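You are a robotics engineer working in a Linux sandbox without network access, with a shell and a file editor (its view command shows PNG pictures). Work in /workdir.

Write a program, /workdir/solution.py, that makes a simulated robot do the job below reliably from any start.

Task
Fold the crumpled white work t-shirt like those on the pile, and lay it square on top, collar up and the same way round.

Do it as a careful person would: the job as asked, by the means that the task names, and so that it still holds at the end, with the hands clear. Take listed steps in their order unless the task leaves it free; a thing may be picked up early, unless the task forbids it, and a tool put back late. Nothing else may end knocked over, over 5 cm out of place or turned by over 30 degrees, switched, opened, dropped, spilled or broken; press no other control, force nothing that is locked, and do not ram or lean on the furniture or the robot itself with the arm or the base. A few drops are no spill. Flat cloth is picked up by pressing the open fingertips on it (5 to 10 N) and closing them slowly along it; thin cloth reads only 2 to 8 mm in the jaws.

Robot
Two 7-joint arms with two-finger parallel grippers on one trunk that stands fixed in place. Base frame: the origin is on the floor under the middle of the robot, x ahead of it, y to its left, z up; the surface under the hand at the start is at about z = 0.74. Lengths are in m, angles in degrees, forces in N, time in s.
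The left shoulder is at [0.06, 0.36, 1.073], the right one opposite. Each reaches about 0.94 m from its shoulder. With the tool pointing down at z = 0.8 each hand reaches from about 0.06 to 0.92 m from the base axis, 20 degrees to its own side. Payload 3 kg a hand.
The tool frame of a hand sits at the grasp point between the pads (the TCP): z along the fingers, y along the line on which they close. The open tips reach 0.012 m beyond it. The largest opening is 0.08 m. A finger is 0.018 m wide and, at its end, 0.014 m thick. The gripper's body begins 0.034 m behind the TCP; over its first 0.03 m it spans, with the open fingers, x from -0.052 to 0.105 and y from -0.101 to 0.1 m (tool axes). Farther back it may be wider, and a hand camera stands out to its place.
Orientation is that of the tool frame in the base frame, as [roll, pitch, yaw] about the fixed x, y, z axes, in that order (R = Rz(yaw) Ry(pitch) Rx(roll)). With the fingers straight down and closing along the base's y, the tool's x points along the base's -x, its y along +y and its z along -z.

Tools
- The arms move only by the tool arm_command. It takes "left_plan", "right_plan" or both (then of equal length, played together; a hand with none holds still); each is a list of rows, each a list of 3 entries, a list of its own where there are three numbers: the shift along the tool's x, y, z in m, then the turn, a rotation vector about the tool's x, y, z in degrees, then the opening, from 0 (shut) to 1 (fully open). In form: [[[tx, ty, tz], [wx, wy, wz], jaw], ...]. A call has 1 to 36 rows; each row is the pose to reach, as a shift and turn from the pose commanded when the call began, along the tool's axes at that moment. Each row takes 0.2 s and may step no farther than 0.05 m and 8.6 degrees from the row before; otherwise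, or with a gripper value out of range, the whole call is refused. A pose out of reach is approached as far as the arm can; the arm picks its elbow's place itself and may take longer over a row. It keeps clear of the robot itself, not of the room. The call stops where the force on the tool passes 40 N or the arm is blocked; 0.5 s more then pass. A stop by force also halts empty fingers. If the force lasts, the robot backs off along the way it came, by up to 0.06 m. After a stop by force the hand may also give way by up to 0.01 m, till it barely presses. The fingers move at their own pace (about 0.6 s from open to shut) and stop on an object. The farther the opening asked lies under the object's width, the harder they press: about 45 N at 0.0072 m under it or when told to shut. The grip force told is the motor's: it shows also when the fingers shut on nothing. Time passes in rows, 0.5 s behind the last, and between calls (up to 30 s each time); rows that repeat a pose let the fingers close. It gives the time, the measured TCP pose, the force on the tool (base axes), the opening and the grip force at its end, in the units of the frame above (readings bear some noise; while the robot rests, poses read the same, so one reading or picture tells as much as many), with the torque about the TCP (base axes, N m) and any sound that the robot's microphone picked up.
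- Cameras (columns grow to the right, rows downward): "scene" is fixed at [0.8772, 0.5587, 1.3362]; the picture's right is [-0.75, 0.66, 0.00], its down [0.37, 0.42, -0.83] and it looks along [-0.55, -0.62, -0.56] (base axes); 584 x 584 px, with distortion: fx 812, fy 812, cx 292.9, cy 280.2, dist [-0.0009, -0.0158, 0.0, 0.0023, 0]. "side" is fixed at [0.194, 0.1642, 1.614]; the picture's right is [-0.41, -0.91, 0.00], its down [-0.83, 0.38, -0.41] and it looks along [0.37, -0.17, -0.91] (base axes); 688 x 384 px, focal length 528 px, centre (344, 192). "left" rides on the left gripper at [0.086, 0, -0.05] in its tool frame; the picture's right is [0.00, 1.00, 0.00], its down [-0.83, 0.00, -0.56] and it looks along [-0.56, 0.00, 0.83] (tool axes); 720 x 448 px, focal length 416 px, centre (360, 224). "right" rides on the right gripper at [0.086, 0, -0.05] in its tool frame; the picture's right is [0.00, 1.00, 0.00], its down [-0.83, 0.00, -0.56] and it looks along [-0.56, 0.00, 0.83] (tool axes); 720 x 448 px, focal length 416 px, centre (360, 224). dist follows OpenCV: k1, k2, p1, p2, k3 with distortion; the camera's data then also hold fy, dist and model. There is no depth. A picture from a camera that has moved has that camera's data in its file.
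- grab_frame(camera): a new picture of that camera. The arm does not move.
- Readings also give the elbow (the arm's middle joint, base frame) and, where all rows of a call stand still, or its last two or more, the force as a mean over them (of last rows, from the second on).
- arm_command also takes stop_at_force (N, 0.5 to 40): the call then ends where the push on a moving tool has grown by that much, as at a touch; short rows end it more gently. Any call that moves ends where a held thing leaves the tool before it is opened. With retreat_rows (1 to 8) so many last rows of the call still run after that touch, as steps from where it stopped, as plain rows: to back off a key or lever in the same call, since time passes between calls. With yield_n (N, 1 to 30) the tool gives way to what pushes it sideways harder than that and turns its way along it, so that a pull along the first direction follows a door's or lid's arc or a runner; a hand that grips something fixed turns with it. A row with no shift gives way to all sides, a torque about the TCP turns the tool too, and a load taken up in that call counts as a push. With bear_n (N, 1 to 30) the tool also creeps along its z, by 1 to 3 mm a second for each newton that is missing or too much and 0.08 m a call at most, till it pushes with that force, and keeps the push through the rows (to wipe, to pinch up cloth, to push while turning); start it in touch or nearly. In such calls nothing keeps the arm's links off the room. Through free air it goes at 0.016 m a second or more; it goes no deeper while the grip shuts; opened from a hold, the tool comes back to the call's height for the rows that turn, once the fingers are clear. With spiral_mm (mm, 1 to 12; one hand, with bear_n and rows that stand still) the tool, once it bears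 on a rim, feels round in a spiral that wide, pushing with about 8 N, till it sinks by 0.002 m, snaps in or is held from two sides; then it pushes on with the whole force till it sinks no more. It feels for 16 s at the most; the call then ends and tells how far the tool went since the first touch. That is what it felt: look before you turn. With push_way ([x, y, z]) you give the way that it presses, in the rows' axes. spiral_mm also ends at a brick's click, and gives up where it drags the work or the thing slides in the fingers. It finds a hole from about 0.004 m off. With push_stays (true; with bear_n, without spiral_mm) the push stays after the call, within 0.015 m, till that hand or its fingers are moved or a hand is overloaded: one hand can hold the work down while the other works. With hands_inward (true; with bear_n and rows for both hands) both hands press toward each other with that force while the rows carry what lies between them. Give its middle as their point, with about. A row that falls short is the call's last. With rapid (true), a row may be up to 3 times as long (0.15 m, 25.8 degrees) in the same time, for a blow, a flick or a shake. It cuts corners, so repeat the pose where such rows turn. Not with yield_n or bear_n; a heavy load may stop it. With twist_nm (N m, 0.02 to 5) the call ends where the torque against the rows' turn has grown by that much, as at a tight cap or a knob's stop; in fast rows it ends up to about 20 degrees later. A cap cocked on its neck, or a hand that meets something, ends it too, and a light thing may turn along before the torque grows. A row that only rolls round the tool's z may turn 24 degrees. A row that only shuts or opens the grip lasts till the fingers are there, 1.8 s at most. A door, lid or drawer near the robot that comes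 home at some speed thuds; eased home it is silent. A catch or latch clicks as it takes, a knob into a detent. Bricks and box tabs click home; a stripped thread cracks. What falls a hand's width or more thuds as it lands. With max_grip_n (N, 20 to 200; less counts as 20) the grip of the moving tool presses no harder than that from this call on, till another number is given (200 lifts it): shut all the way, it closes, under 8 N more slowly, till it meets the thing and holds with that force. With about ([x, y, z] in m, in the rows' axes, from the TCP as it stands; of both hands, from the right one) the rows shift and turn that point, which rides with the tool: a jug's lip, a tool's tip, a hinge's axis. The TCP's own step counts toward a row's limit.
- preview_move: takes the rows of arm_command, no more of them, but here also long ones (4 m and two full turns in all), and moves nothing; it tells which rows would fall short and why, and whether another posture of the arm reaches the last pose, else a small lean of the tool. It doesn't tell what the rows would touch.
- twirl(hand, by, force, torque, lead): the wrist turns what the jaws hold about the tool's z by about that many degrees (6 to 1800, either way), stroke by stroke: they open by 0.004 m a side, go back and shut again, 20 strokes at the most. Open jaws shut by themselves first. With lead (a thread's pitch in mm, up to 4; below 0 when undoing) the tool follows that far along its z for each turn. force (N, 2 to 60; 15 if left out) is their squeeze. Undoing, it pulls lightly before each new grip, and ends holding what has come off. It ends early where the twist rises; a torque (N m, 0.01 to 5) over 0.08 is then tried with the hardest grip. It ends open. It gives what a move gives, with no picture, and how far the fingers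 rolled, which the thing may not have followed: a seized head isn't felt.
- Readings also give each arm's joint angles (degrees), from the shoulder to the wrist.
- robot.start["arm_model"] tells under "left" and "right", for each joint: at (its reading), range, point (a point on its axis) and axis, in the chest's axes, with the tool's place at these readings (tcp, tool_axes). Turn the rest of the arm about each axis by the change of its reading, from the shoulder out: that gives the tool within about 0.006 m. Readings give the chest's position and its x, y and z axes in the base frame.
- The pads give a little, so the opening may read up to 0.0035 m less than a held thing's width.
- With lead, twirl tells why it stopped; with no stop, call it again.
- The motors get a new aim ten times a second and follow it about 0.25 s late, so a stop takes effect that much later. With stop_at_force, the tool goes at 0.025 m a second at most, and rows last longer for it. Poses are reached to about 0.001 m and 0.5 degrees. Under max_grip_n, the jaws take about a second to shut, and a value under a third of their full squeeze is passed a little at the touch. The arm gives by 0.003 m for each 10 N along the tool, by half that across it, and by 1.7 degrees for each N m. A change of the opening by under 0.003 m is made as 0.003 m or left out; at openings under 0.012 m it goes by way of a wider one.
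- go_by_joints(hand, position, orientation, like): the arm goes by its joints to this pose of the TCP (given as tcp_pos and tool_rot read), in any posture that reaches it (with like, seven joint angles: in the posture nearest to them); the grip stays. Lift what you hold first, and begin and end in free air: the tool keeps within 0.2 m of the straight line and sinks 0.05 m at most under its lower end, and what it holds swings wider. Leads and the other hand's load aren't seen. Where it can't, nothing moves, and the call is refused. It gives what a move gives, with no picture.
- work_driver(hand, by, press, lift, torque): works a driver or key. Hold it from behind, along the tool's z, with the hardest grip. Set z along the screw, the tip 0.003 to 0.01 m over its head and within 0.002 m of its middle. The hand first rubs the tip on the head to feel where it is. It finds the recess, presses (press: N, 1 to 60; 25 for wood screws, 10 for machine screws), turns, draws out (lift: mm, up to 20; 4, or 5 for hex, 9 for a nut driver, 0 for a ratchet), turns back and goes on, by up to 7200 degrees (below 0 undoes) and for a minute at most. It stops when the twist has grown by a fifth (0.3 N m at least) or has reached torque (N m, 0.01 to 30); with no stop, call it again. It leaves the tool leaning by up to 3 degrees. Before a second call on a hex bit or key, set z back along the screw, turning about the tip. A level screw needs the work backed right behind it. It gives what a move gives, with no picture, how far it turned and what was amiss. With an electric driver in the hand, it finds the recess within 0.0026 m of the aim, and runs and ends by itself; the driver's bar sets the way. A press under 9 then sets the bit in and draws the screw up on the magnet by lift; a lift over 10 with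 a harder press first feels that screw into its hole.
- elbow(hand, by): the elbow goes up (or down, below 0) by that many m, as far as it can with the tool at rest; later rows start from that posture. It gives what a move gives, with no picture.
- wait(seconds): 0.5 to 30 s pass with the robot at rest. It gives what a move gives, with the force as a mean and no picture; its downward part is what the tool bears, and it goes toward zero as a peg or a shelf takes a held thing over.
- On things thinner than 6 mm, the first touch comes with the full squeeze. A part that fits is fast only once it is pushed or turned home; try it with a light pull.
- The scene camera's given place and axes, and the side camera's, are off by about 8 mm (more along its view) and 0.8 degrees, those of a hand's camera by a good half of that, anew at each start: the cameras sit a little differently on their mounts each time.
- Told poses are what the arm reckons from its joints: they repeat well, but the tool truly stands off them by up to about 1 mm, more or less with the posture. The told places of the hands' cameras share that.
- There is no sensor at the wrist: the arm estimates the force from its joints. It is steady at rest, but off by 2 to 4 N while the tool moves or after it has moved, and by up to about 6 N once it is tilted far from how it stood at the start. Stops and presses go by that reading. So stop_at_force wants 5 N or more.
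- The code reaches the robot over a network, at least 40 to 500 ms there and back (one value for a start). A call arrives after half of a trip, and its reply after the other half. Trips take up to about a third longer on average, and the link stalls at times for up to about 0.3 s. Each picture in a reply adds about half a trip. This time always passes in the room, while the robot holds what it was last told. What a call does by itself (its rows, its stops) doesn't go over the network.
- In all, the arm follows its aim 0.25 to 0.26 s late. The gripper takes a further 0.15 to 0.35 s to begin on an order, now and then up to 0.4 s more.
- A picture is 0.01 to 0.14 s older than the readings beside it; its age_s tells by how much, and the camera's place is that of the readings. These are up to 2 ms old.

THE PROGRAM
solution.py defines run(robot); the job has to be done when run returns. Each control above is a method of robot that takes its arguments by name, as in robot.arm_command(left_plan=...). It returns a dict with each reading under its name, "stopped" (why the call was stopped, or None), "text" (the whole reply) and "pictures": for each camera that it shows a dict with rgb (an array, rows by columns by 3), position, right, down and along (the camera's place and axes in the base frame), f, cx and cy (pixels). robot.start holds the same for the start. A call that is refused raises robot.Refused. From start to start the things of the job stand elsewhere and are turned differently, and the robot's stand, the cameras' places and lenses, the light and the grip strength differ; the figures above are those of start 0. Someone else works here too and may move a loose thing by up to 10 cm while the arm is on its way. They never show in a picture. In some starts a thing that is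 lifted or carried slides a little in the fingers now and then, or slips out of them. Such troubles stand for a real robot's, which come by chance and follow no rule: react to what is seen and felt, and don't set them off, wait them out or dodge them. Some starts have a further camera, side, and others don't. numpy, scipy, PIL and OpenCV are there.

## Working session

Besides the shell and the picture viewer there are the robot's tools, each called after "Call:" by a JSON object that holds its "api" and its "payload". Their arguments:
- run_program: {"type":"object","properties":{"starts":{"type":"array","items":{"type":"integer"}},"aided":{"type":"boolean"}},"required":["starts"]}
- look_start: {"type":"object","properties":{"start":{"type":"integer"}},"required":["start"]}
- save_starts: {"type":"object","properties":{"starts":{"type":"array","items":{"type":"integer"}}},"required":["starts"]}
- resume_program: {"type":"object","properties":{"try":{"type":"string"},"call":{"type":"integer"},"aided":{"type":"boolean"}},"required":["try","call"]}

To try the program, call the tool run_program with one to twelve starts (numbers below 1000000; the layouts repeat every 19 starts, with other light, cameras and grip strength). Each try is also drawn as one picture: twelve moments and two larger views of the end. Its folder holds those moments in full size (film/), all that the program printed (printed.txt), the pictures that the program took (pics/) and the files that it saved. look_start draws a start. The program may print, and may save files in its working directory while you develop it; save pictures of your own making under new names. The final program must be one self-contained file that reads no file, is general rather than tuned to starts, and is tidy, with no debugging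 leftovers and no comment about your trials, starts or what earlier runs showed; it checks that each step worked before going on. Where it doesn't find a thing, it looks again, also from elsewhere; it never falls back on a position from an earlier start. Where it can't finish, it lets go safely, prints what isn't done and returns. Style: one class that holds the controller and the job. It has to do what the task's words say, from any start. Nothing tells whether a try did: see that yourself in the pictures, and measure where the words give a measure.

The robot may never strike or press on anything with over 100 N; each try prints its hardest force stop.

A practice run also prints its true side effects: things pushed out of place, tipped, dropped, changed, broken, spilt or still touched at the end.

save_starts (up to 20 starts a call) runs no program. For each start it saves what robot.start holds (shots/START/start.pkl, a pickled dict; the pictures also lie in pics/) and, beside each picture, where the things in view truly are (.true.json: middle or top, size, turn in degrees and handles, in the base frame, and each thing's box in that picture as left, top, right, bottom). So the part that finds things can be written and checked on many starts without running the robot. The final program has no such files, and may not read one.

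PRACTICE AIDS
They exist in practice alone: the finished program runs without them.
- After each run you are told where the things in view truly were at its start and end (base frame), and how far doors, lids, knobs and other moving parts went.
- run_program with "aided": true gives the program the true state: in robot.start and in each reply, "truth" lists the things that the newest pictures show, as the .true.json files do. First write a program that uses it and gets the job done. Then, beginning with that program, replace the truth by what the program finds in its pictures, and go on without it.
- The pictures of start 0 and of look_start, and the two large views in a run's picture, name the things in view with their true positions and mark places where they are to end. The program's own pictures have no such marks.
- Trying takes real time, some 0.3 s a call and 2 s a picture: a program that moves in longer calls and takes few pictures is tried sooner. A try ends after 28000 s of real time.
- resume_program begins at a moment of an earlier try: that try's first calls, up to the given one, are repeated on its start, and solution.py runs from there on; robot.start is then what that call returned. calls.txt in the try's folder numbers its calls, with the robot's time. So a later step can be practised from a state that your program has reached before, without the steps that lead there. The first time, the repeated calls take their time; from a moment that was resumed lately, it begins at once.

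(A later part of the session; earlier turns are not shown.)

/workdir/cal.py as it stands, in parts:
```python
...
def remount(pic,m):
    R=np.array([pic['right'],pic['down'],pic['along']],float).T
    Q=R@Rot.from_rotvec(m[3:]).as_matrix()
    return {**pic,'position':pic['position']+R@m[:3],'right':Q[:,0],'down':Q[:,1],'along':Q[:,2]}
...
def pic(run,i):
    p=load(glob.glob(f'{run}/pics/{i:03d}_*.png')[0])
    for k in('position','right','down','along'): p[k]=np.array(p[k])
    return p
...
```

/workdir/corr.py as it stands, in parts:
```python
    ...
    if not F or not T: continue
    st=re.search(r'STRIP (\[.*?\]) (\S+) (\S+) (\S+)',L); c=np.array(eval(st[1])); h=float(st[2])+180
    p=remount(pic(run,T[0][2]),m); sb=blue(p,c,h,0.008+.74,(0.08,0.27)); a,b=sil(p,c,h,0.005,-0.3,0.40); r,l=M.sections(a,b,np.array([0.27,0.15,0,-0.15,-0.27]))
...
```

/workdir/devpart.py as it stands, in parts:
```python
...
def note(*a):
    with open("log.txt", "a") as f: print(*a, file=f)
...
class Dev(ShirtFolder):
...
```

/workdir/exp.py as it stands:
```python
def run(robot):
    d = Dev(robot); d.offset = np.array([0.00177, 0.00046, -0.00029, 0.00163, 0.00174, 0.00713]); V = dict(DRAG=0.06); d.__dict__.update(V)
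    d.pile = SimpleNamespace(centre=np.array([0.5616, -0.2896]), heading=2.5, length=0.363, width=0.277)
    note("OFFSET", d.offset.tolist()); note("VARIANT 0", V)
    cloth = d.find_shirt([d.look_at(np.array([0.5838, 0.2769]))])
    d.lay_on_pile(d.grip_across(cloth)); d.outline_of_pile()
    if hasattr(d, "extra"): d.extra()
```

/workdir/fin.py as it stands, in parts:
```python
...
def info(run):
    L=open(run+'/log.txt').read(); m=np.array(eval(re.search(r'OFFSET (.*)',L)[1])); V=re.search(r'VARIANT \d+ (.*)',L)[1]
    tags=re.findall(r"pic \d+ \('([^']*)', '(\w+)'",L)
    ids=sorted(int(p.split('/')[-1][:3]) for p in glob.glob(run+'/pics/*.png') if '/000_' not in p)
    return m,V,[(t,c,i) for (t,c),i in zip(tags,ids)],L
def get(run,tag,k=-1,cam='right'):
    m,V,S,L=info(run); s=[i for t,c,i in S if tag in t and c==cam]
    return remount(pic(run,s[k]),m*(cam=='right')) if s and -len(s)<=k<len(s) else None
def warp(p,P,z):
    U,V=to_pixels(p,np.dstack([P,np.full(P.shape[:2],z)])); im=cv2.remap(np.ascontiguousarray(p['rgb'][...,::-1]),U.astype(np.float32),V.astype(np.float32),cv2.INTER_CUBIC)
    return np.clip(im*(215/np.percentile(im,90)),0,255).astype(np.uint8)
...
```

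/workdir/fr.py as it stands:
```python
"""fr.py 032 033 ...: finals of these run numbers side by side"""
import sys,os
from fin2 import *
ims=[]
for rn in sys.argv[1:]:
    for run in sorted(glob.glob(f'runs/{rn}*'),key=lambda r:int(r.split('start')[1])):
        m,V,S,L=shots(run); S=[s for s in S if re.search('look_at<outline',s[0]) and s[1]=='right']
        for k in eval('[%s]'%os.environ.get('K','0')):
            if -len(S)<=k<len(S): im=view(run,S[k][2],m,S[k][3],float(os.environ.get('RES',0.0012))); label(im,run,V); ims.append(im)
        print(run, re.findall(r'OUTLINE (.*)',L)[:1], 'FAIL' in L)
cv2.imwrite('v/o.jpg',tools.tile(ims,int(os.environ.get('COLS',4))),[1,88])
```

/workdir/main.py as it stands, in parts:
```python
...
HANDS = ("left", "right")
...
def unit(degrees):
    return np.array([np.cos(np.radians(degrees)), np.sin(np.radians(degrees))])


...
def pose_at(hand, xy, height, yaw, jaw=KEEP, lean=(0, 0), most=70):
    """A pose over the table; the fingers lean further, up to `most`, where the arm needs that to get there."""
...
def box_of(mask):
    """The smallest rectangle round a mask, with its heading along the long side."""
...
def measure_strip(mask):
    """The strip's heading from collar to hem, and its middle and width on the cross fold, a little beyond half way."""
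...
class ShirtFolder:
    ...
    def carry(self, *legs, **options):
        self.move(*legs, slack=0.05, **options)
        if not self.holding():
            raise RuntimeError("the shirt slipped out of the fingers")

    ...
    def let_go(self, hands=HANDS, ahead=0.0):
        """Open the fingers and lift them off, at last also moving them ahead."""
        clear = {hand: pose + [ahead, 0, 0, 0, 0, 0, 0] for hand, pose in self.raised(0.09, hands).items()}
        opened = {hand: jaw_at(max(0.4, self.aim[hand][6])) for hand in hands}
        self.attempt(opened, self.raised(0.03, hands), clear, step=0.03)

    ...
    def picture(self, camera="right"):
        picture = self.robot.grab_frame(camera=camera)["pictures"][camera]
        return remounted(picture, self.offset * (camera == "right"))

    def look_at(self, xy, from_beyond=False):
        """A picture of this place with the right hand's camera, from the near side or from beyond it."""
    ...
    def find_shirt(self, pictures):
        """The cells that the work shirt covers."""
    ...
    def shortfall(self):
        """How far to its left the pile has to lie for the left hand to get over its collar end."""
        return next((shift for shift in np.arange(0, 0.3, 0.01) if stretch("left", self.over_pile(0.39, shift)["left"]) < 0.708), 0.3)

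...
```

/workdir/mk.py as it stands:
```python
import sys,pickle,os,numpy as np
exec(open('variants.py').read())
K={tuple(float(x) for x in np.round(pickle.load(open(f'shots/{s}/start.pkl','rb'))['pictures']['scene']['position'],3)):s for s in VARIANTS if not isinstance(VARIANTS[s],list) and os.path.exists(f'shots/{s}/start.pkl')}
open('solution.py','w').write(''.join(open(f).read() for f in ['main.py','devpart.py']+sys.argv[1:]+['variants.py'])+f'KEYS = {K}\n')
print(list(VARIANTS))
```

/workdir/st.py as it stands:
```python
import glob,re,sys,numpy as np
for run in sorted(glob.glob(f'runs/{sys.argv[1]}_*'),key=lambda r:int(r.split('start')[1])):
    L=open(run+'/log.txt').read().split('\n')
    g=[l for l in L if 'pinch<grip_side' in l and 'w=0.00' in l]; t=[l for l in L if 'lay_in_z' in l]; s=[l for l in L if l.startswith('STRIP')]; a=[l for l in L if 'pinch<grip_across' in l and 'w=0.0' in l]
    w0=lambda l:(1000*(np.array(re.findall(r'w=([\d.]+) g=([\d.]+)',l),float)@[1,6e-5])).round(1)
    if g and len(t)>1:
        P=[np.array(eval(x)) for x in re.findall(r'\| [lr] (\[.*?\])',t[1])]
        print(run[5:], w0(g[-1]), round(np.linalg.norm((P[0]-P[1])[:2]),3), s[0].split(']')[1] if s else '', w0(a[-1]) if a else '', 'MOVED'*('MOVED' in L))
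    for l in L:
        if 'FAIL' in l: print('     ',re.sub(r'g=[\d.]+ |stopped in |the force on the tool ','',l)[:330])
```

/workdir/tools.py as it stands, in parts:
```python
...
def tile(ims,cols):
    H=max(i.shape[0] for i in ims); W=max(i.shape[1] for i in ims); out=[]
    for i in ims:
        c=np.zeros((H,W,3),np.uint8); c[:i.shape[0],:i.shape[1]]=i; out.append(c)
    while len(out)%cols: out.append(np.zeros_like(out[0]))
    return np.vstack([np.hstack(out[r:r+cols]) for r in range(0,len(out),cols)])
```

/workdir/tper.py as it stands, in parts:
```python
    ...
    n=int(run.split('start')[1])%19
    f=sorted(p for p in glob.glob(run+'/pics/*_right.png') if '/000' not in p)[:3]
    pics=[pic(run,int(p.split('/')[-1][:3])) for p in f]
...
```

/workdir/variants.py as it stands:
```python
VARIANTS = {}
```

```bash
cd /workdir && python3 st.py 037 && python3 fr.py 037 && cp v/o.jpg v/f037.jpg && python3 fin.py s 037 && cp v/o.jpg v/s037.jpg
```

```text
037_start268 [3.8 5.1] 0.633  101.8 0.229 0.69 0.268 0.86 [8.4 7.3] 
037_start270 [4.9 6.3] 0.632  102.4 0.261 0.687 0.273 0.92 [8.8 7.5] 
037_start273 [5.7 6.9] 0.632  101.8 0.27 0.695 0.276 0.92 [7.7 7.9] 
037_start274 [4.6 5.9] 0.632  104.2 0.248 0.685 0.272 0.92 [8.3 7.4] 
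037_start276 [4.1 6.3] 0.633  100.9 0.265 0.697 0.271 0.91 [8.1 7.4] 
037_start278 [3.4 7.9] 0.634  100.6 0.259 0.692 0.276 0.88 [9.1 7.7] 
037_start282 [4.2 6.2] 0.631  101.2 0.261 0.694 0.27 0.92 [9.6 7.3] 
037_start286 [5.9 5.1] 0.635  101.4 0.261 0.701 0.275 0.9 [8.  7.7] 
037_start305 [4.4 6.5] 0.633  101.6 0.259 0.691 0.268 0.92 [8.7 7.2] 
      [71.6] pinch<grip_across FAIL row 8 (left hand): the held thing left the tool; the comman | l [0.6395, 0.3076, 0.7598] F=[-1.3, -1.7, 3.1] w=0.0188 q=[-27, 53, 35, 96, -24, 64, -151] | r [0.5315, 0.2863, 0.7596] F=[0.0, -0.1, 4.4] w=0.0196 q=[59, 65, -5, 68, -24, 32, 64]
037_start484 [3.9 5.9] 0.631  100.0 0.266 0.698 0.278 0.9 [8.7 8. ] 
037_start503 [5.1 5.5] 0.631  101.2 0.258 0.699 0.27 0.91 [ 8.3 10.8] 
037_start522 [3.4 6.4] 0.633  103.2 0.24 0.701 0.263 0.9 [10.4  7.4] 
      [61.4] slide_pile<bring_pile_near FAIL row 11 (right hand): passed its limit | l [0.6193, 0.6012, 1.1401] F=[-0.3, -0.1, 0.7] w=0.0798 q=[-47, 10, 25, 97, -4, 74, -81] | r [0.5766, -0.4464, 0.7561] F=[0.6, 0.9, 0.0] w=0.0802 q=[-1, 32, -7, 130, 12, 19, 71]
runs/037_start268 ['[-0.183  0.186 -0.137  0.14   0.181  0.139]'] False
runs/037_start270 ['[-0.182  0.187 -0.151  0.152  0.181  0.138]'] False
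runs/037_start273 ['[-0.184  0.194 -0.159  0.143  0.18   0.138]'] False
runs/037_start274 ['[-0.179  0.191 -0.156  0.146  0.182  0.139]'] False
runs/037_start276 ['[-0.184  0.185 -0.156  0.139  0.181  0.138]'] False
runs/037_start278 ['[-0.187  0.174 -0.153  0.14   0.18   0.137]'] False
runs/037_start282 ['[-0.185  0.187 -0.146  0.138  0.181  0.139]'] False
runs/037_start286 ['[-0.184  0.186 -0.15   0.142  0.182  0.139]'] False
runs/037_start305 ['[-0.184  0.19  -0.142  0.143  0.18   0.139]'] True
runs/037_start484 ['[-0.183  0.189 -0.139  0.14   0.181  0.138]'] False
runs/037_start503 ['[-0.185  0.186 -0.147  0.138  0.182  0.139]'] False
runs/037_start522 ['[-0.201  0.189 -0.139  0.159  0.181  0.138]'] True
```

View /workdir/v/f037.jpg

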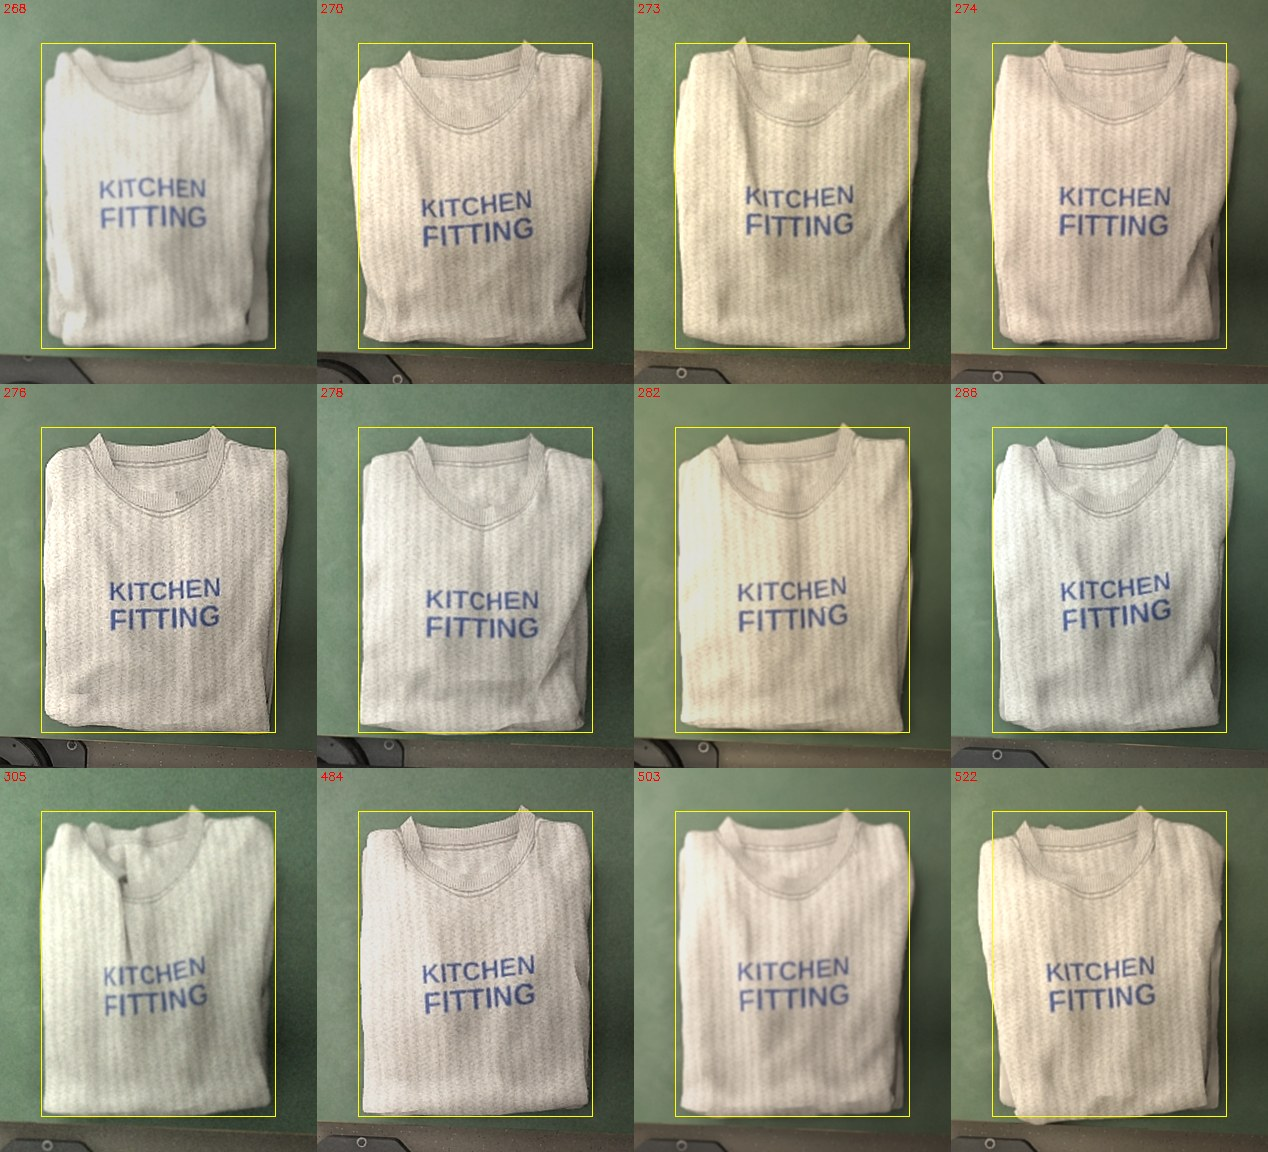

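View /workdir/v/s037.jpg

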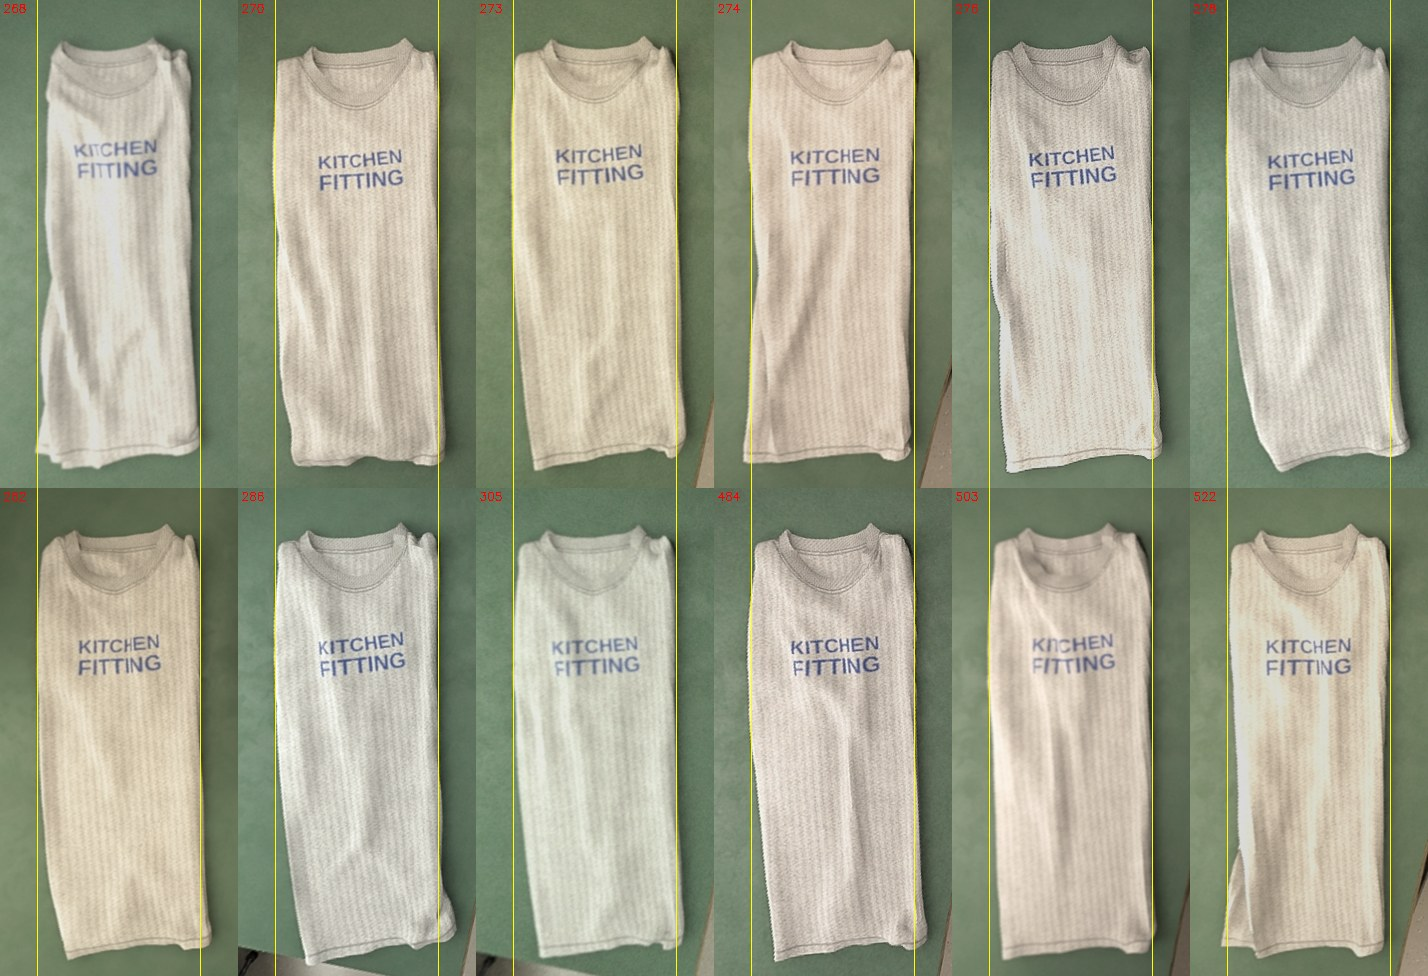

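```bash
cd /workdir && cat rs.py; cat runs/037_start268/calls.txt | head -40; grep -n "lay_in_z" runs/037_start268/log.txt | cut -c1-260; for s in 268 274 522; do ls runs/037_start$s/pics | head -8 | tr '\n' ' '; echo; done; ls runs | grep -E "start233"; cat tools.py | head -40
```

```text
"""rs.py RUN_startN 'dict of variant' [extra.py]: build a solution that resumes before the cross fold"""
import sys,re,os,subprocess
run='runs/'+sys.argv[1]; L=open(run+'/log.txt').read()
off=re.search(r'OFFSET (.*)',L)[1]; P=re.findall(r'PILE (\[.*?\]) (\S+) (\S+) (\S+)',L)[-1]; S=re.findall(r'STRIP (\[.*?\])',L)[-1]
t=re.findall(r'\[([\d.]+)\] look_at<bring_pile_near',L)[-1]
call=[l.split()[0] for l in open(run+'/calls.txt') if 'arm_command' in l and abs(float(l.split()[1])-float(t))<0.11][0]
open('exp.py','w').write(f'''def run(robot):
    d = Dev(robot); d.offset = np.array({off}); V = {sys.argv[2]}; d.__dict__.update(V)
    d.pile = SimpleNamespace(centre=np.array({P[0]}), heading={P[1]}, length={P[2]}, width={P[3]})
    note("OFFSET", d.offset.tolist()); note("VARIANT 0", V)
    cloth = d.find_shirt([d.look_at(np.array({S}))])
    d.lay_on_pile(d.grip_across(cloth)); d.outline_of_pile()
    if hasattr(d, "extra"): d.extra()
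''')
subprocess.run(['python','mk.py']+sys.argv[3:]+['exp.py']); print('call',call)
1 2.3 s arm_command
2 2.5 s grab_frame
3 5.0 s arm_command
4 5.3 s grab_frame
5 9.1 s arm_command
6 9.4 s grab_frame
7 13.4 s arm_command
8 13.7 s grab_frame
9 14.1 s grab_frame
10 16.3 s arm_command
11 25.0 s arm_command
12 26.8 s arm_command
13 31.4 s arm_command
14 35.2 s arm_command
15 38.3 s arm_command
16 42.8 s arm_command
17 49.4 s arm_command
18 51.8 s arm_command
19 54.0 s arm_command
20 54.2 s grab_frame
21 56.1 s arm_command
22 56.3 s grab_frame
23 58.9 s arm_command
24 60.5 s arm_command
25 63.5 s arm_command
26 66.2 s arm_command
27 68.8 s arm_command
28 69.1 s grab_frame
29 71.5 s arm_command
30 71.7 s grab_frame
31 72.1 s grab_frame
32 74.8 s arm_command
33 84.8 s arm_command
34 85.9 s arm_command
35 89.2 s arm_command
36 97.2 s arm_command
37 98.3 s arm_command
38 103.5 s arm_command
39 105.6 s arm_command
40 107.0 s arm_command
19:[31.4] lay_in_z<fold   | l [0.4923, 0.4551, 1.305] F=[0.3, 0.0, -3.4] w=0.0034 g=5.8 q=[13, -20, -20, 104, -6, 95, -175] | r [0.6091, -0.093, 1.2898] F=[0.0, 1.1, 0.5] w=0.0043 g=9.7 q=[12, 14, 17, 69, -4, 98, -74]
20:[35.2] lay_in_z<fold   | l [0.4769, 0.5279, 1.3048] F=[0.7, -1.9, -1.7] w=0.0035 g=6.0 q=[11, -20, -26, 102, -8, 96, -182] | r [0.6091, -0.0916, 1.2903] F=[1.5, 0.7, -0.8] w=0.0043 g=9.6 q=[13, 14, 17, 68, -4, 98, -74]
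21:[38.3] lay_in_z<fold   | l [0.4283, 0.5088, 1.3064] F=[-1.0, -0.7, -1.1] w=0.0035 g=5.9 q=[9, -29, -22, 110, -10, 97, -179] | r [0.5575, -0.1037, 1.2915] F=[0.4, 1.7, -1.6] w=0.0043 g=10.1 q=[10, 3, 18, 83, -1, 95, -74]
22:[42.8] lay_in_z<fold   | l [0.3985, 0.5021, 1.3049] F=[0.5, -0.8, -1.1] w=0.0035 g=5.8 q=[9, -34, -20, 114, -11, 98, -178] | r [0.5302, -0.1092, 1.2881] F=[-0.1, 1.1, -1.3] w=0.0043 g=10.4 q=[10, -3, 17, 90, 1, 93, -75]
23:[49.4] lay_in_z<fold   | l [0.4205, 0.5067, 0.7679] F=[1.4, -0.3, -0.4] w=0.0035 g=5.9 q=[-30, 21, 7, 161, 0, -14, -192] | r [0.5499, -0.1054, 0.7682] F=[3.4, -0.4, 0.6] w=0.0043 g=10.7 q=[24, 32, 0, 131, -26, 6, -52]
24:[51.8] let_go<lay_in_z   | l [0.5005, 0.5071, 0.8576] F=[0.3, 0.6, -1.0] w=0.0325 g=0.0 q=[-30, 8, 11, 152, -1, 8, -186] | r [0.6303, -0.1053, 0.8586] F=[0.3, 0.5, -1.0] w=0.0323 g=0.0 q=[14, 27, 9, 119, -16, 23, -66]
25:[54.0] look_at<lay_in_z   | l [0.619, 0.6001, 1.1403] F=[-1.2, -0.2, -1.0] w=0.0798 g=0.0 q=[-28, 8, 5, 98, -1, 74, -83] | r [0.3849, 0.0192, 1.3394] F=[-1.9, -0.6, 0.6] w=0.08 g=0.1 q=[19, -10, 21, 91, 18, 96, 42]
26:   pic 6 ('look_at<lay_in_z', 'right', np.float64(54.0))
000_left.json 000_left.png 000_right.json 000_right.png 000_scene.json 000_scene.png 000_side.json 000_side.png 
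000_left.json 000_left.png 000_right.json 000_right.png 000_scene.json 000_scene.png 000_side.json 000_side.png 
000_left.json 000_left.png 000_right.json 000_right.png 000_scene.json 000_scene.png 000_side.json 000_side.png 
027_start233
import numpy as np, cv2, json, pickle
def project(p,P):
    d=P-np.asarray(p['position']); z=d@np.asarray(p['along']); 
    x=d@np.asarray(p['right'])/z; y=d@np.asarray(p['down'])/z
    if 'dist' in p and p['dist'] is not None:
        k1,k2,p1,p2,k3=p['dist']; r2=x*x+y*y; r2=np.minimum(r2,1.0); k=1+k1*r2+k2*r2**2+k3*r2**3
        x,y=x*k+2*p1*x*y+p2*(r2+2*x*x), y*k+p1*(r2+2*y*y)+2*p2*x*y
    u=p['cx']+p['f']*x; v=p['cy']+p.get('fy',p['f'])*y
    u=np.where(z>0.01,u,-1e4)
    return u,v
def ortho(p,z=0.74,x0=0.1,x1=1.2,y0=-0.9,y1=0.9,res=0.002,grid=True):
    xs=np.arange(x1,x0,-res); ys=np.arange(y1,y0,-res)
    X,Y=np.meshgrid(xs,ys,indexing='ij'); P=np.stack([X,Y,np.full_like(X,z)],-1)
    u,v=project(p,P)
    im=cv2.remap(np.ascontiguousarray(p['rgb'][...,::-1]),u.astype(np.float32),v.astype(np.float32),cv2.INTER_LINEAR)
    if grid: drawgrid(im,x0,x1,y0,y1,res)
    return im
def drawgrid(im,x0,x1,y0,y1,res):
    ov=im.copy()
    for x in np.arange(np.ceil(x0*10)/10,x1,0.1):
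        r=int(round((x1-x)/res)); cv2.line(ov,(0,r),(im.shape[1],r),(0,255,255),1); cv2.putText(im,f'{x:.1f}',(2,r-2),0,0.4,(0,255,255),1)
    for y in np.arange(np.ceil(y0*10)/10,y1,0.1):
        c=int(round((y1-y)/res)); cv2.line(ov,(c,0),(c,im.shape[0]),(0,255,255),1); cv2.putText(im,f'{y:.1f}',(c+2,12),0,0.4,(0,255,255),1)
    im[:]=cv2.addWeighted(im,0.75,ov,0.25,0)
def load(path):
    p=json.load(open(path[:-4]+'.json')); p['rgb']=cv2.imread(path)[...,::-1].copy(); return p
def tile(ims,cols):
    H=max(i.shape[0] for i in ims); W=max(i.shape[1] for i in ims); out=[]
    for i in ims:
        c=np.zeros((H,W,3),np.uint8); c[:i.shape[0],:i.shape[1]]=i; out.append(c)
    while len(out)%cols: out.append(np.zeros_like(out[0]))
    return np.vstack([np.hstack(out[r:r+cols]) for r in range(0,len(out),cols)])
```

```bash
cd /workdir && cat > zs.py <<'EOF'
"""zs.py RUN_startN MODE: build a solution that resumes before the Z lay"""
import sys,re,os,subprocess
run='runs/'+sys.argv[1]; L=open(run+'/log.txt').read()
off=re.search(r'OFFSET (.*)',L)[1]; P=re.findall(r'PILE (\[.*?\]) (\S+) (\S+) (\S+)',L)[0]
t=re.findall(r'\[([\d.]+)\] lay_in_z',L)[int(os.environ.get('AT',3))]
call=[l.split()[0] for l in open(run+'/calls.txt') if 'arm_command' in l and abs(float(l.split()[1])-float(t))<0.11][0]
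body=open(sys.argv[2]).read()
open('exp.py','w').write(f'''def run(robot):
    self = Dev(robot); self.offset = np.array({off})
    self.pile = SimpleNamespace(centre=np.array({P[0]}), heading={P[1]}, length={P[2]}, width={P[3]})
    note("OFFSET", self.offset.tolist()); note("VARIANT 0", {{}})
    for h in HANDS: self.aim[h][6] = 0
    heading, top, width = self.STRIP_HEADING, 0.55, self.STRIP_WIDTH
    away, along = unit(heading), unit(heading + 90)
    origin = np.array([0.55, max(-0.17, self.pile.centre[1] + self.shortfall() + 0.24)])
    def line(out, height, span, skew=0, sag=0.015, lean=0):
        shoulder, hem = 0.012 * skew, -0.045 * skew
        return {{"right": pose_at("right", origin + (out + shoulder) * away, height + shoulder, heading + 90, lean=lean * away),
                "left": pose_at("left", origin + span * along + (out + hem) * away, height + sag + hem, heading - 180, lean=lean * away)}}
    span = np.linalg.norm((self.aim["left"] - self.aim["right"])[:2])
''' + ''.join('    '+l+'\n' for l in body.split('\n')) + '''
    self.let_go(ahead=0.08)
    c = self.find_shirt([self.look_at(origin + span / 2 * along + width / 2 * away)]); b = box_of(c)
    s = measure_strip(c); note("STRIP", s.centre.round(4).tolist(), round(s.heading, 1), round(s.width, 3), round(b.length, 3), round(b.width, 3), round(b.fill, 2))
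''')
subprocess.run(['python','mk.py','exp.py']); print('call',call)
EOF
cat > z1.txt <<'EOF'
def snap():
    self.picture("scene"); self.picture("side"); self.picture("left")
snap()
for leg in (line(0.12, 0.41, span, skew=0.5), line(width, width, span, skew=1), line(0.21, 0.185, span, skew=0.5, sag=0.01, lean=6), line(0.16, 0.11, span, sag=0.005, lean=12), line(0.1, 0.05, span, sag=0.005, lean=12), line(0, 0.028, span, sag=0, lean=12)):
    self.carry(leg, step=0.03); snap()
EOF
python3 zs.py 037_start268 z1.txt
```

```text
[]
call 16
```

Call:
{"api": "resume_program", "payload": {"try": "037_start268", "call": 16}}

```text
start 268: the program ran to its end; ended at 67 s after 30 calls; force stops 0; side effects: none; picture: runs/038_start268/film.png
truly, at the start (base frame, m): white work t-shirt middle [0.604, 0.107, 0.752], its own corners (two of the hem, then the upper outer ends) [[0.34, 0.309, 0.742], [0.377, -0.114, 0.742], [0.75, -0.192, 0.757], [0.718, 0.373, 0.741]], the middle of its top edge [0.758, 0.107, 0.745], 55% lying open; folded white t-shirt middle [0.519, -0.444, 0.769], turned -89.0 degrees; folded white t-shirt middle [0.536, -0.439, 0.749], turned -91.0 degrees
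truly, at the end (base frame, m): white work t-shirt middle [0.591, 0.201, 0.749], its own corners (two of the hem, then the upper outer ends) [[0.602, 0.578, 0.742], [0.491, 0.531, 0.748], [0.723, 0.009, 0.756], [0.615, 0.071, 0.741]], the middle of its top edge [0.669, -0.084, 0.742], 45% lying open
```

```bash
cd /workdir && cat > zv.py <<'EOF'
import sys,glob,cv2,tools,numpy as np
run=glob.glob(f'runs/{sys.argv[1]}*')[0]
for cam in sys.argv[2:]:
    fs=sorted(f for f in glob.glob(f'{run}/pics/*_{cam}.png') if '/000_' not in f)
    ims=[cv2.imread(f) for f in fs]
    w=440 if cam=='scene' else 520
    ims=[cv2.resize(i,(w,int(i.shape[0]*w/i.shape[1])),interpolation=cv2.INTER_AREA) for i in ims]
    cv2.imwrite(f'v/z_{cam}.jpg',tools.tile(ims,4 if cam=='scene' else 3),[1,88])
EOF
python3 zv.py 038 scene side left; grep STRIP runs/038*/log.txt
```

```text
STRIP [0.584, 0.2491] 100.4 0.24 0.697 0.274 0.85
```

View /workdir/v/z_scene.jpg

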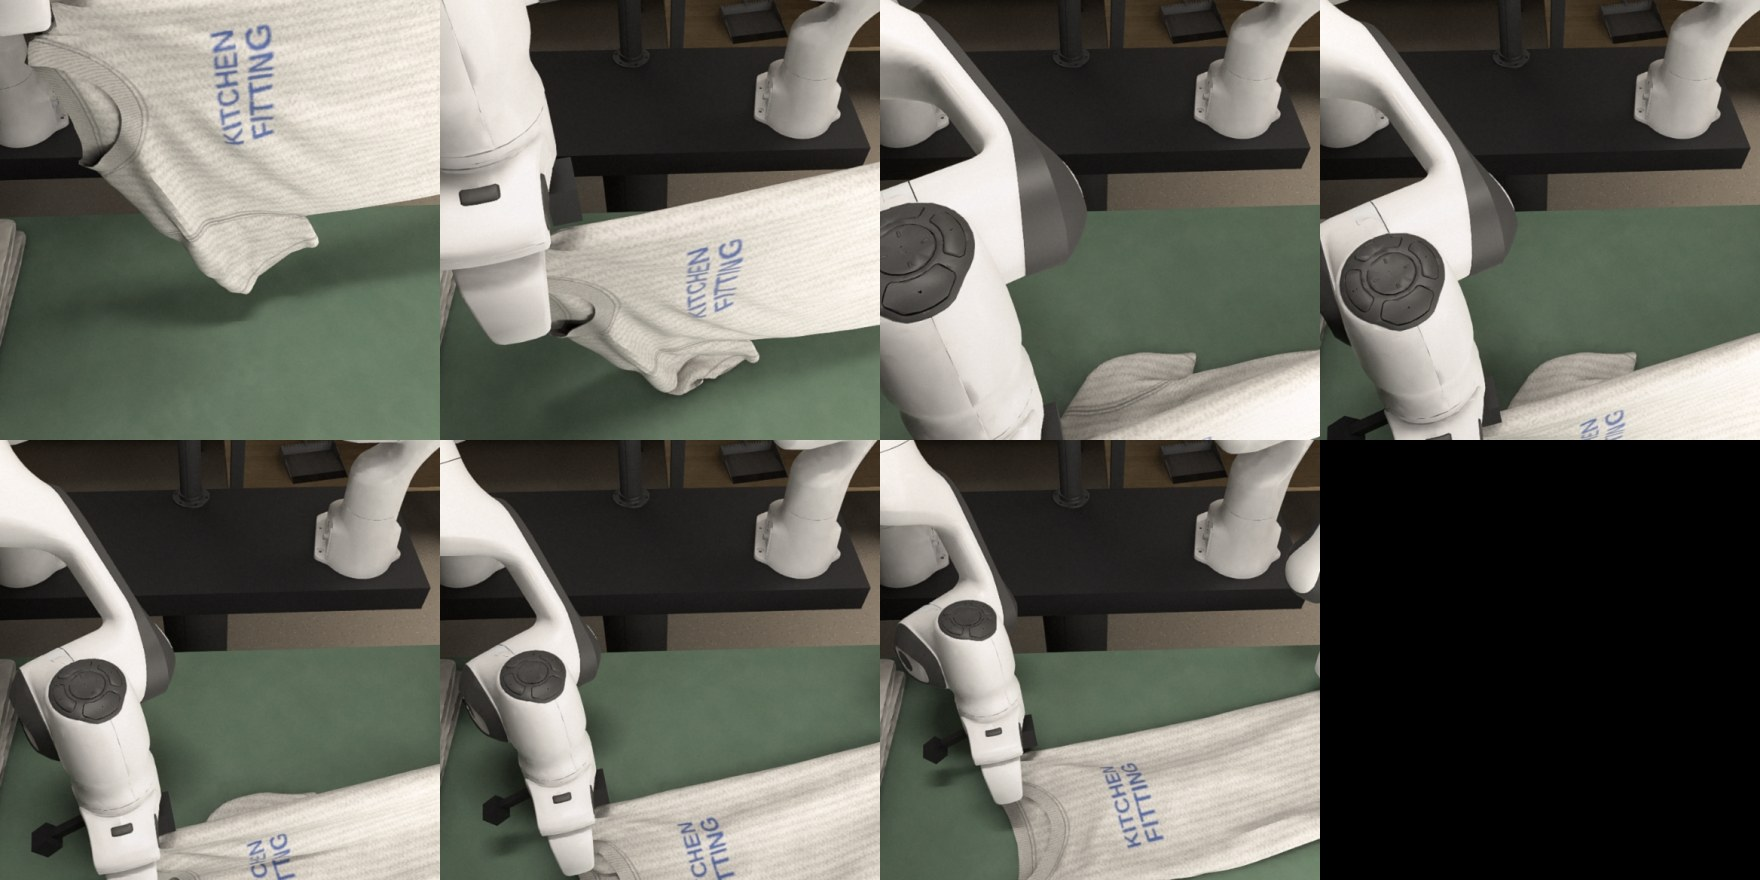

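View /workdir/v/z_side.jpg

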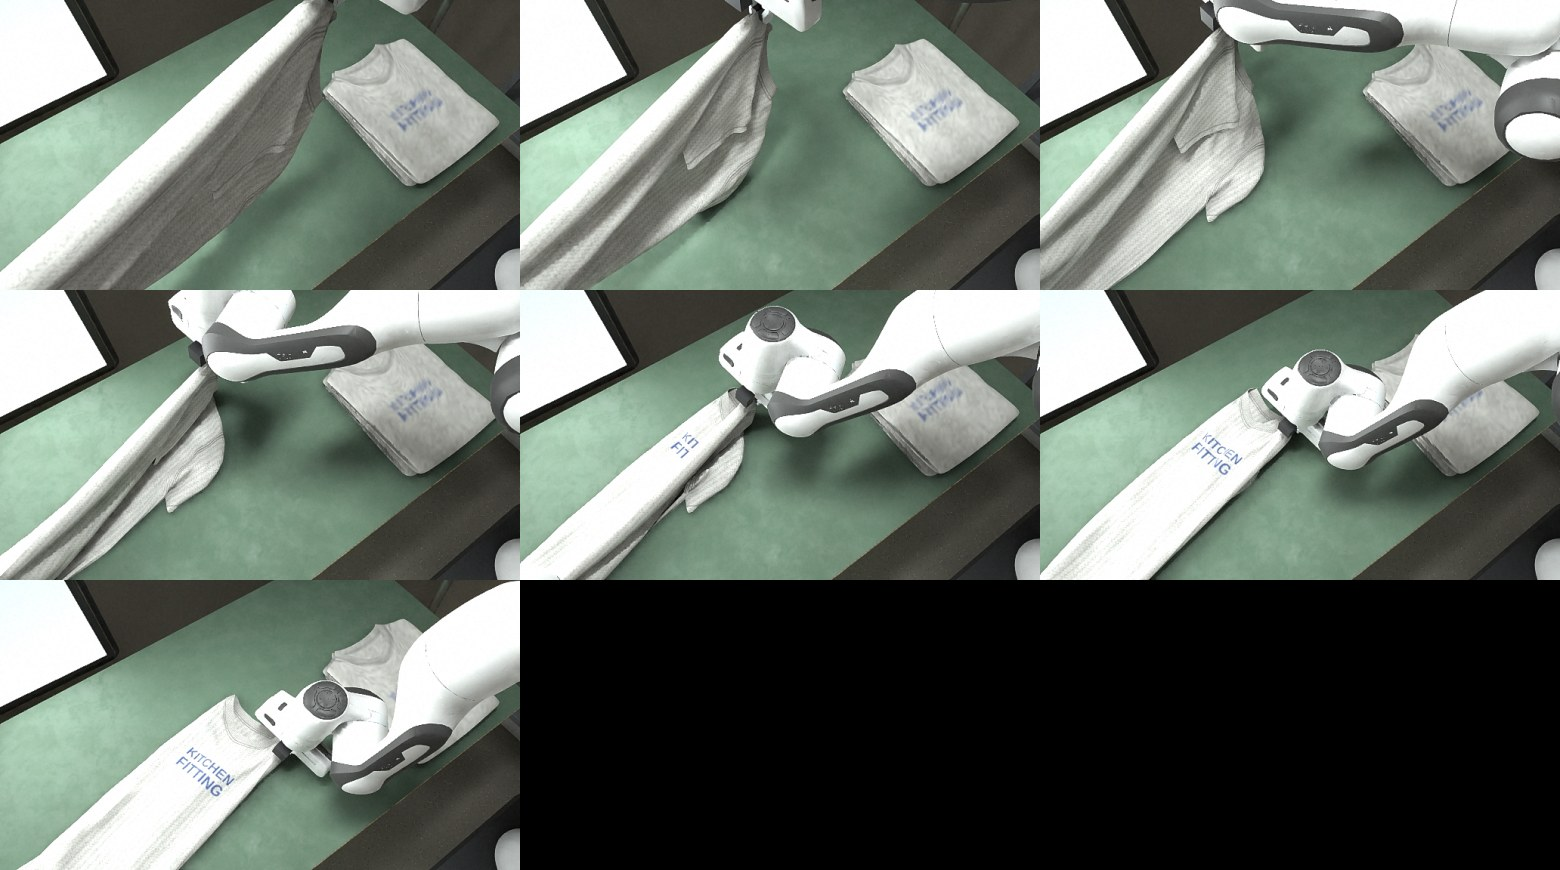

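View /workdir/v/z_left.jpg

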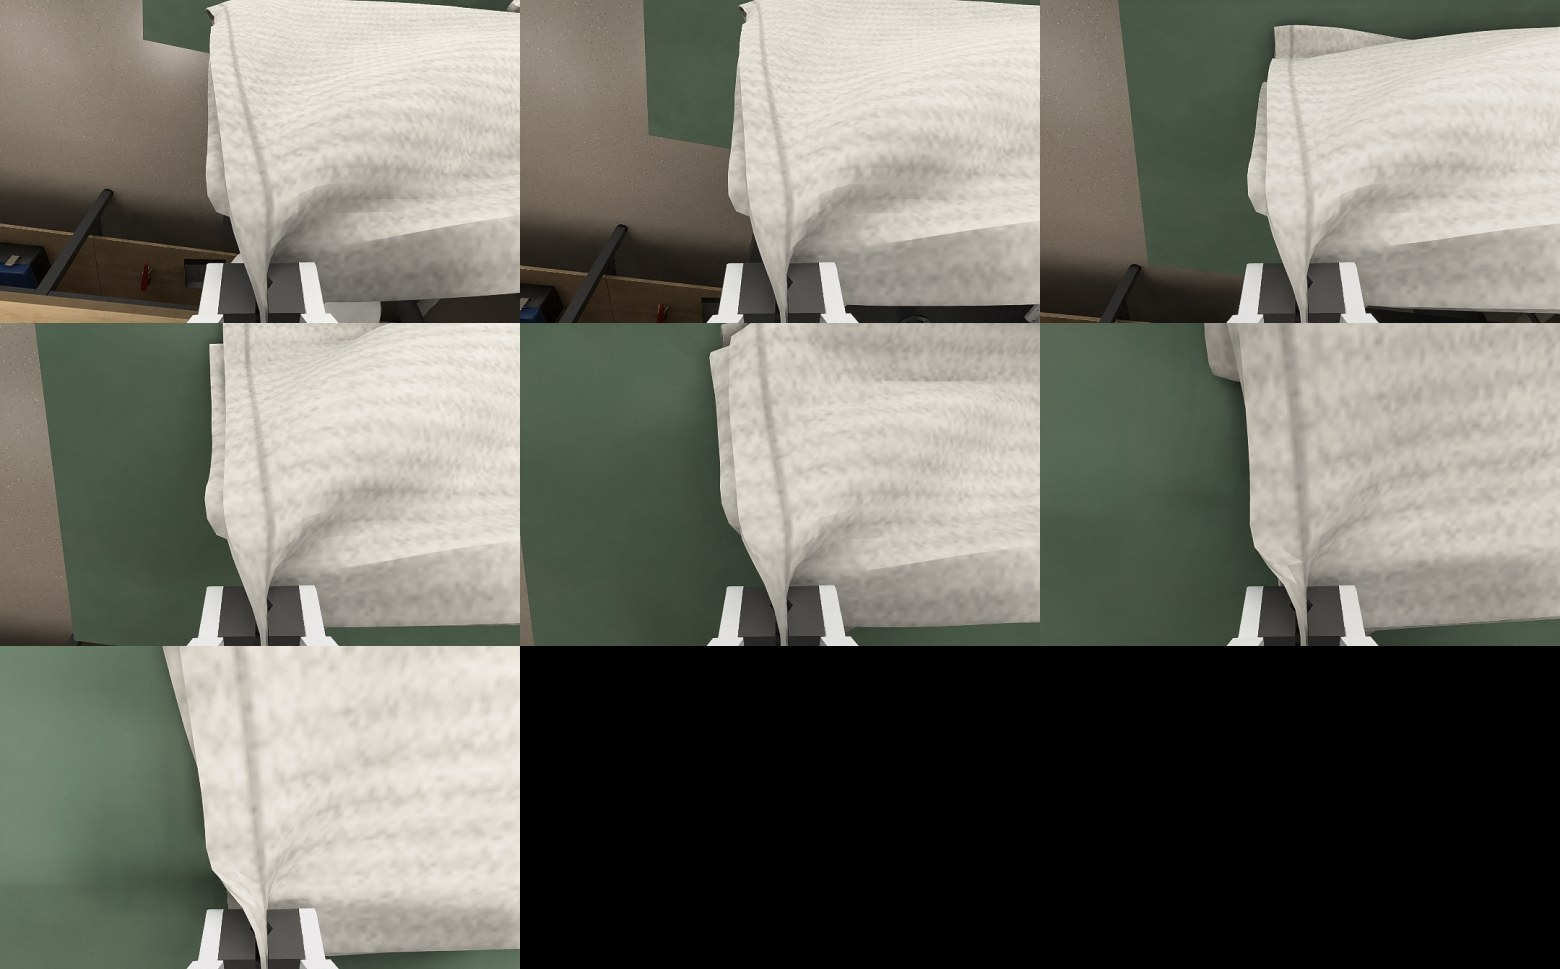

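```bash
cd /workdir && cat > zf.py <<'EOF'
import sys,glob,re,numpy as np,cv2,tools
from fin import *
ims=[]
for rn in sys.argv[1:]:
  for run in sorted(glob.glob(f'runs/{rn}*')):
    m,V,S,L=info(run); s=re.findall(r'STRIP (\[.*?\]) (\S+) (\S+)',L)[0]
    if 'look_at<lay_in_z' in L: p=get(run,'look_at<lay_in_z',0)
    else:
        f=sorted(glob.glob(run+'/pics/*_right.png'))[-1]; p=remount(pic(run,int(f.split('/')[-1][:3])),m)
    c=np.array(eval(s[0])); h=np.radians(float(s[1])); res=0.0011; u=np.array([np.cos(h),np.sin(h)]); v=np.array([u[1],-u[0]])
    a,b=np.meshgrid(np.arange(-0.4,0.36,res),np.arange(0.18,-0.18,-res),indexing='ij'); im=warp(p,c+a[...,None]*u+b[...,None]*v,0.748)
    for d in(-0.13,0.13): cv2.line(im,(int((0.18+d)/res),0),(int((0.18+d)/res),999),(0,255,255),1)
    cv2.putText(im,run[5:]+' '+s[2],(3,12),0,0.45,(0,0,255),1); ims.append(im)
cv2.imwrite('v/o.jpg',tools.tile(ims,min(5,len(ims))),[1,88])
EOF
python3 zf.py 037_start268 038 037_start522 027_start233 037_start282
```

```text
(no output)
```

View /workdir/v/o.jpg

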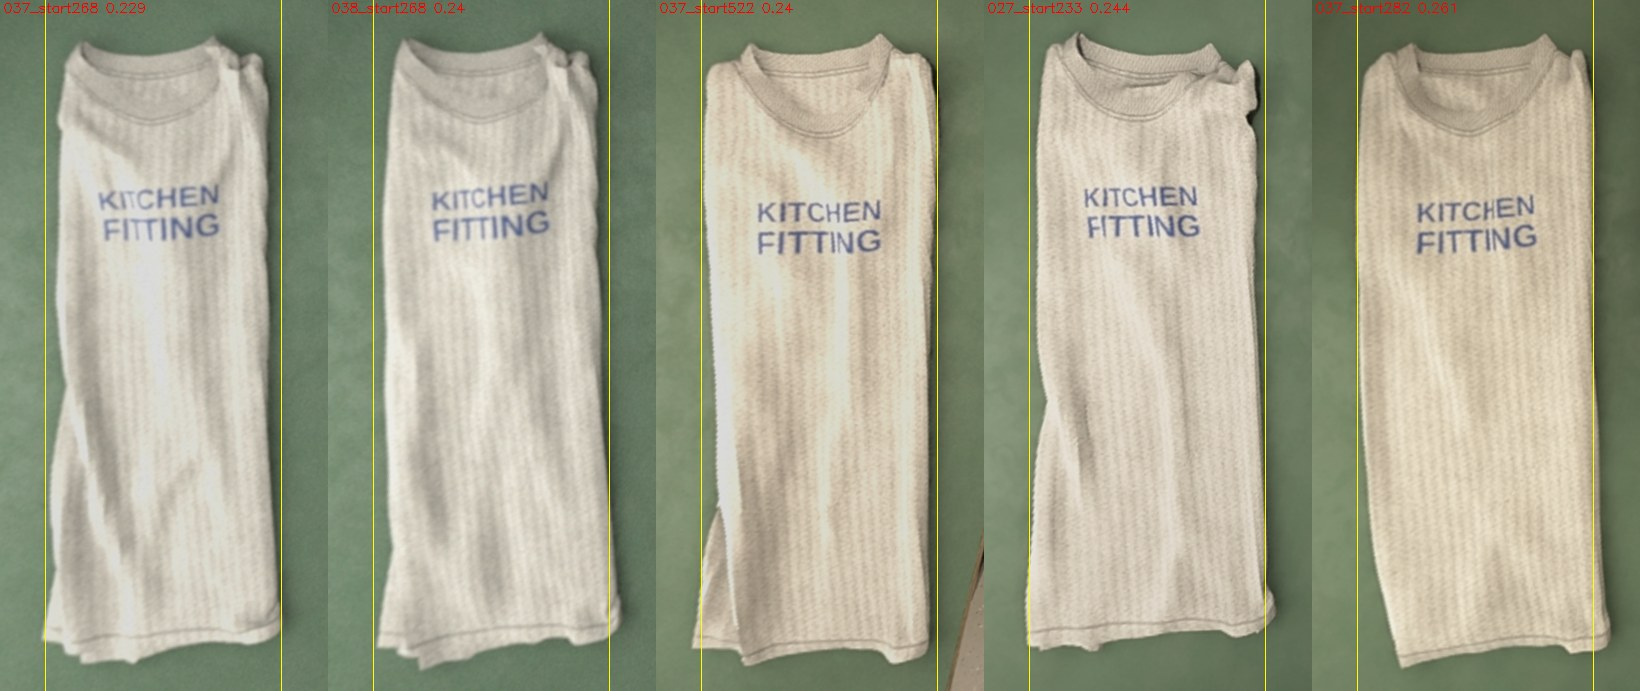

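```bash
cd /workdir && cat > z2.txt <<'EOF'
self.carry(line(-0.05, 0.53, span, skew=1), self.SETTLE)
self.carry(line(0.28, 0.33, span, skew=1), line(width, width, span, skew=1),
           line(0.16, 0.11, span, sag=0.005, lean=12), line(0.1, 0.05, span, sag=0.005, lean=12),
           line(0, 0.028, span, sag=0, lean=12), step=0.03)
EOF
AT=2 python3 zs.py 037_start268 z2.txt
```

```text
[]
call 15
```

Call:
{"api": "resume_program", "payload": {"try": "037_start268", "call": 15}}

```text
start 268: the program ran to its end; ended at 55 s after 5 calls; force stops 0; side effects: none; picture: runs/039_start268/film.png
truly, at the start (base frame, m): white work t-shirt middle [0.604, 0.107, 0.752], its own corners (two of the hem, then the upper outer ends) [[0.34, 0.309, 0.742], [0.377, -0.114, 0.742], [0.75, -0.192, 0.757], [0.718, 0.373, 0.741]], the middle of its top edge [0.758, 0.107, 0.745], 55% lying open; folded white t-shirt middle [0.519, -0.444, 0.769], turned -89.0 degrees; folded white t-shirt middle [0.536, -0.439, 0.749], turned -91.0 degrees
truly, at the end (base frame, m): white work t-shirt middle [0.608, 0.206, 0.749], its own corners (two of the hem, then the upper outer ends) [[0.657, 0.593, 0.742], [0.514, 0.531, 0.742], [0.722, 0.011, 0.748], [0.629, 0.057, 0.751]], the middle of its top edge [0.669, -0.082, 0.742], 54% lying open
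```

```bash
cd /workdir; AT=2 python3 zs.py 037_start522 z2.txt
```

```text
[]
call 15
```

```bash
cd /workdir && python3 zf.py 037_start268 038 039; cat runs/039*/log.txt | cut -c1-250
```

```text
OFFSET [-0.00107, -0.0014, 2e-05, 0.00405, -0.00445, -0.00104]
VARIANT 0 {}
[43.5] run<<module>   | l [0.327, 0.488, 1.2399] F=[1.4, -1.4, -2.1] w=0.0035 g=5.7 q=[6, -50, -19, 134, -14, 95, -176] | r [0.5149, -0.1122, 1.2799] F=[1.3, 2.3, -1.4] w=0.0043 g=10.0 q=[10, -6, 17, 95, 2, 91, -74]
[50.3] run<<module>   | l [0.4197, 0.509, 0.7679] F=[1.1, 0.1, -1.1] w=0.0035 g=5.9 q=[-32, 21, 8, 161, 1, -14, -194] | r [0.5494, -0.1048, 0.7686] F=[2.2, -0.7, 1.0] w=0.0043 g=10.1 q=[24, 32, 1, 131, -25, 6, -53]
[52.7] let_go<run   | l [0.5, 0.509, 0.8583] F=[-0.5, -0.4, -1.6] w=0.0325 g=0.1 q=[-32, 8, 12, 152, -1, 8, -187] | r [0.6285, -0.1045, 0.8582] F=[-1.5, -0.1, 0.5] w=0.0323 g=0.1 q=[13, 27, 11, 119, -17, 23, -64]
[54.7] look_at<run   | l [0.62, 0.5993, 1.1387] F=[0.3, 0.7, -2.1] w=0.0798 g=0.1 q=[-28, 9, 6, 97, -1, 74, -82] | r [0.3871, 0.019, 1.3405] F=[0.4, -1.3, -0.3] w=0.08 g=0.1 q=[17, -10, 23, 90, 18, 96, 42]
   pic 1 ('look_at<run', 'right', np.float64(54.7))
   AT [0.5165, -0.4451] 0.5
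STRIP [0.6044, 0.2518] 100.7 0.293 0.697 0.31 0.9
```

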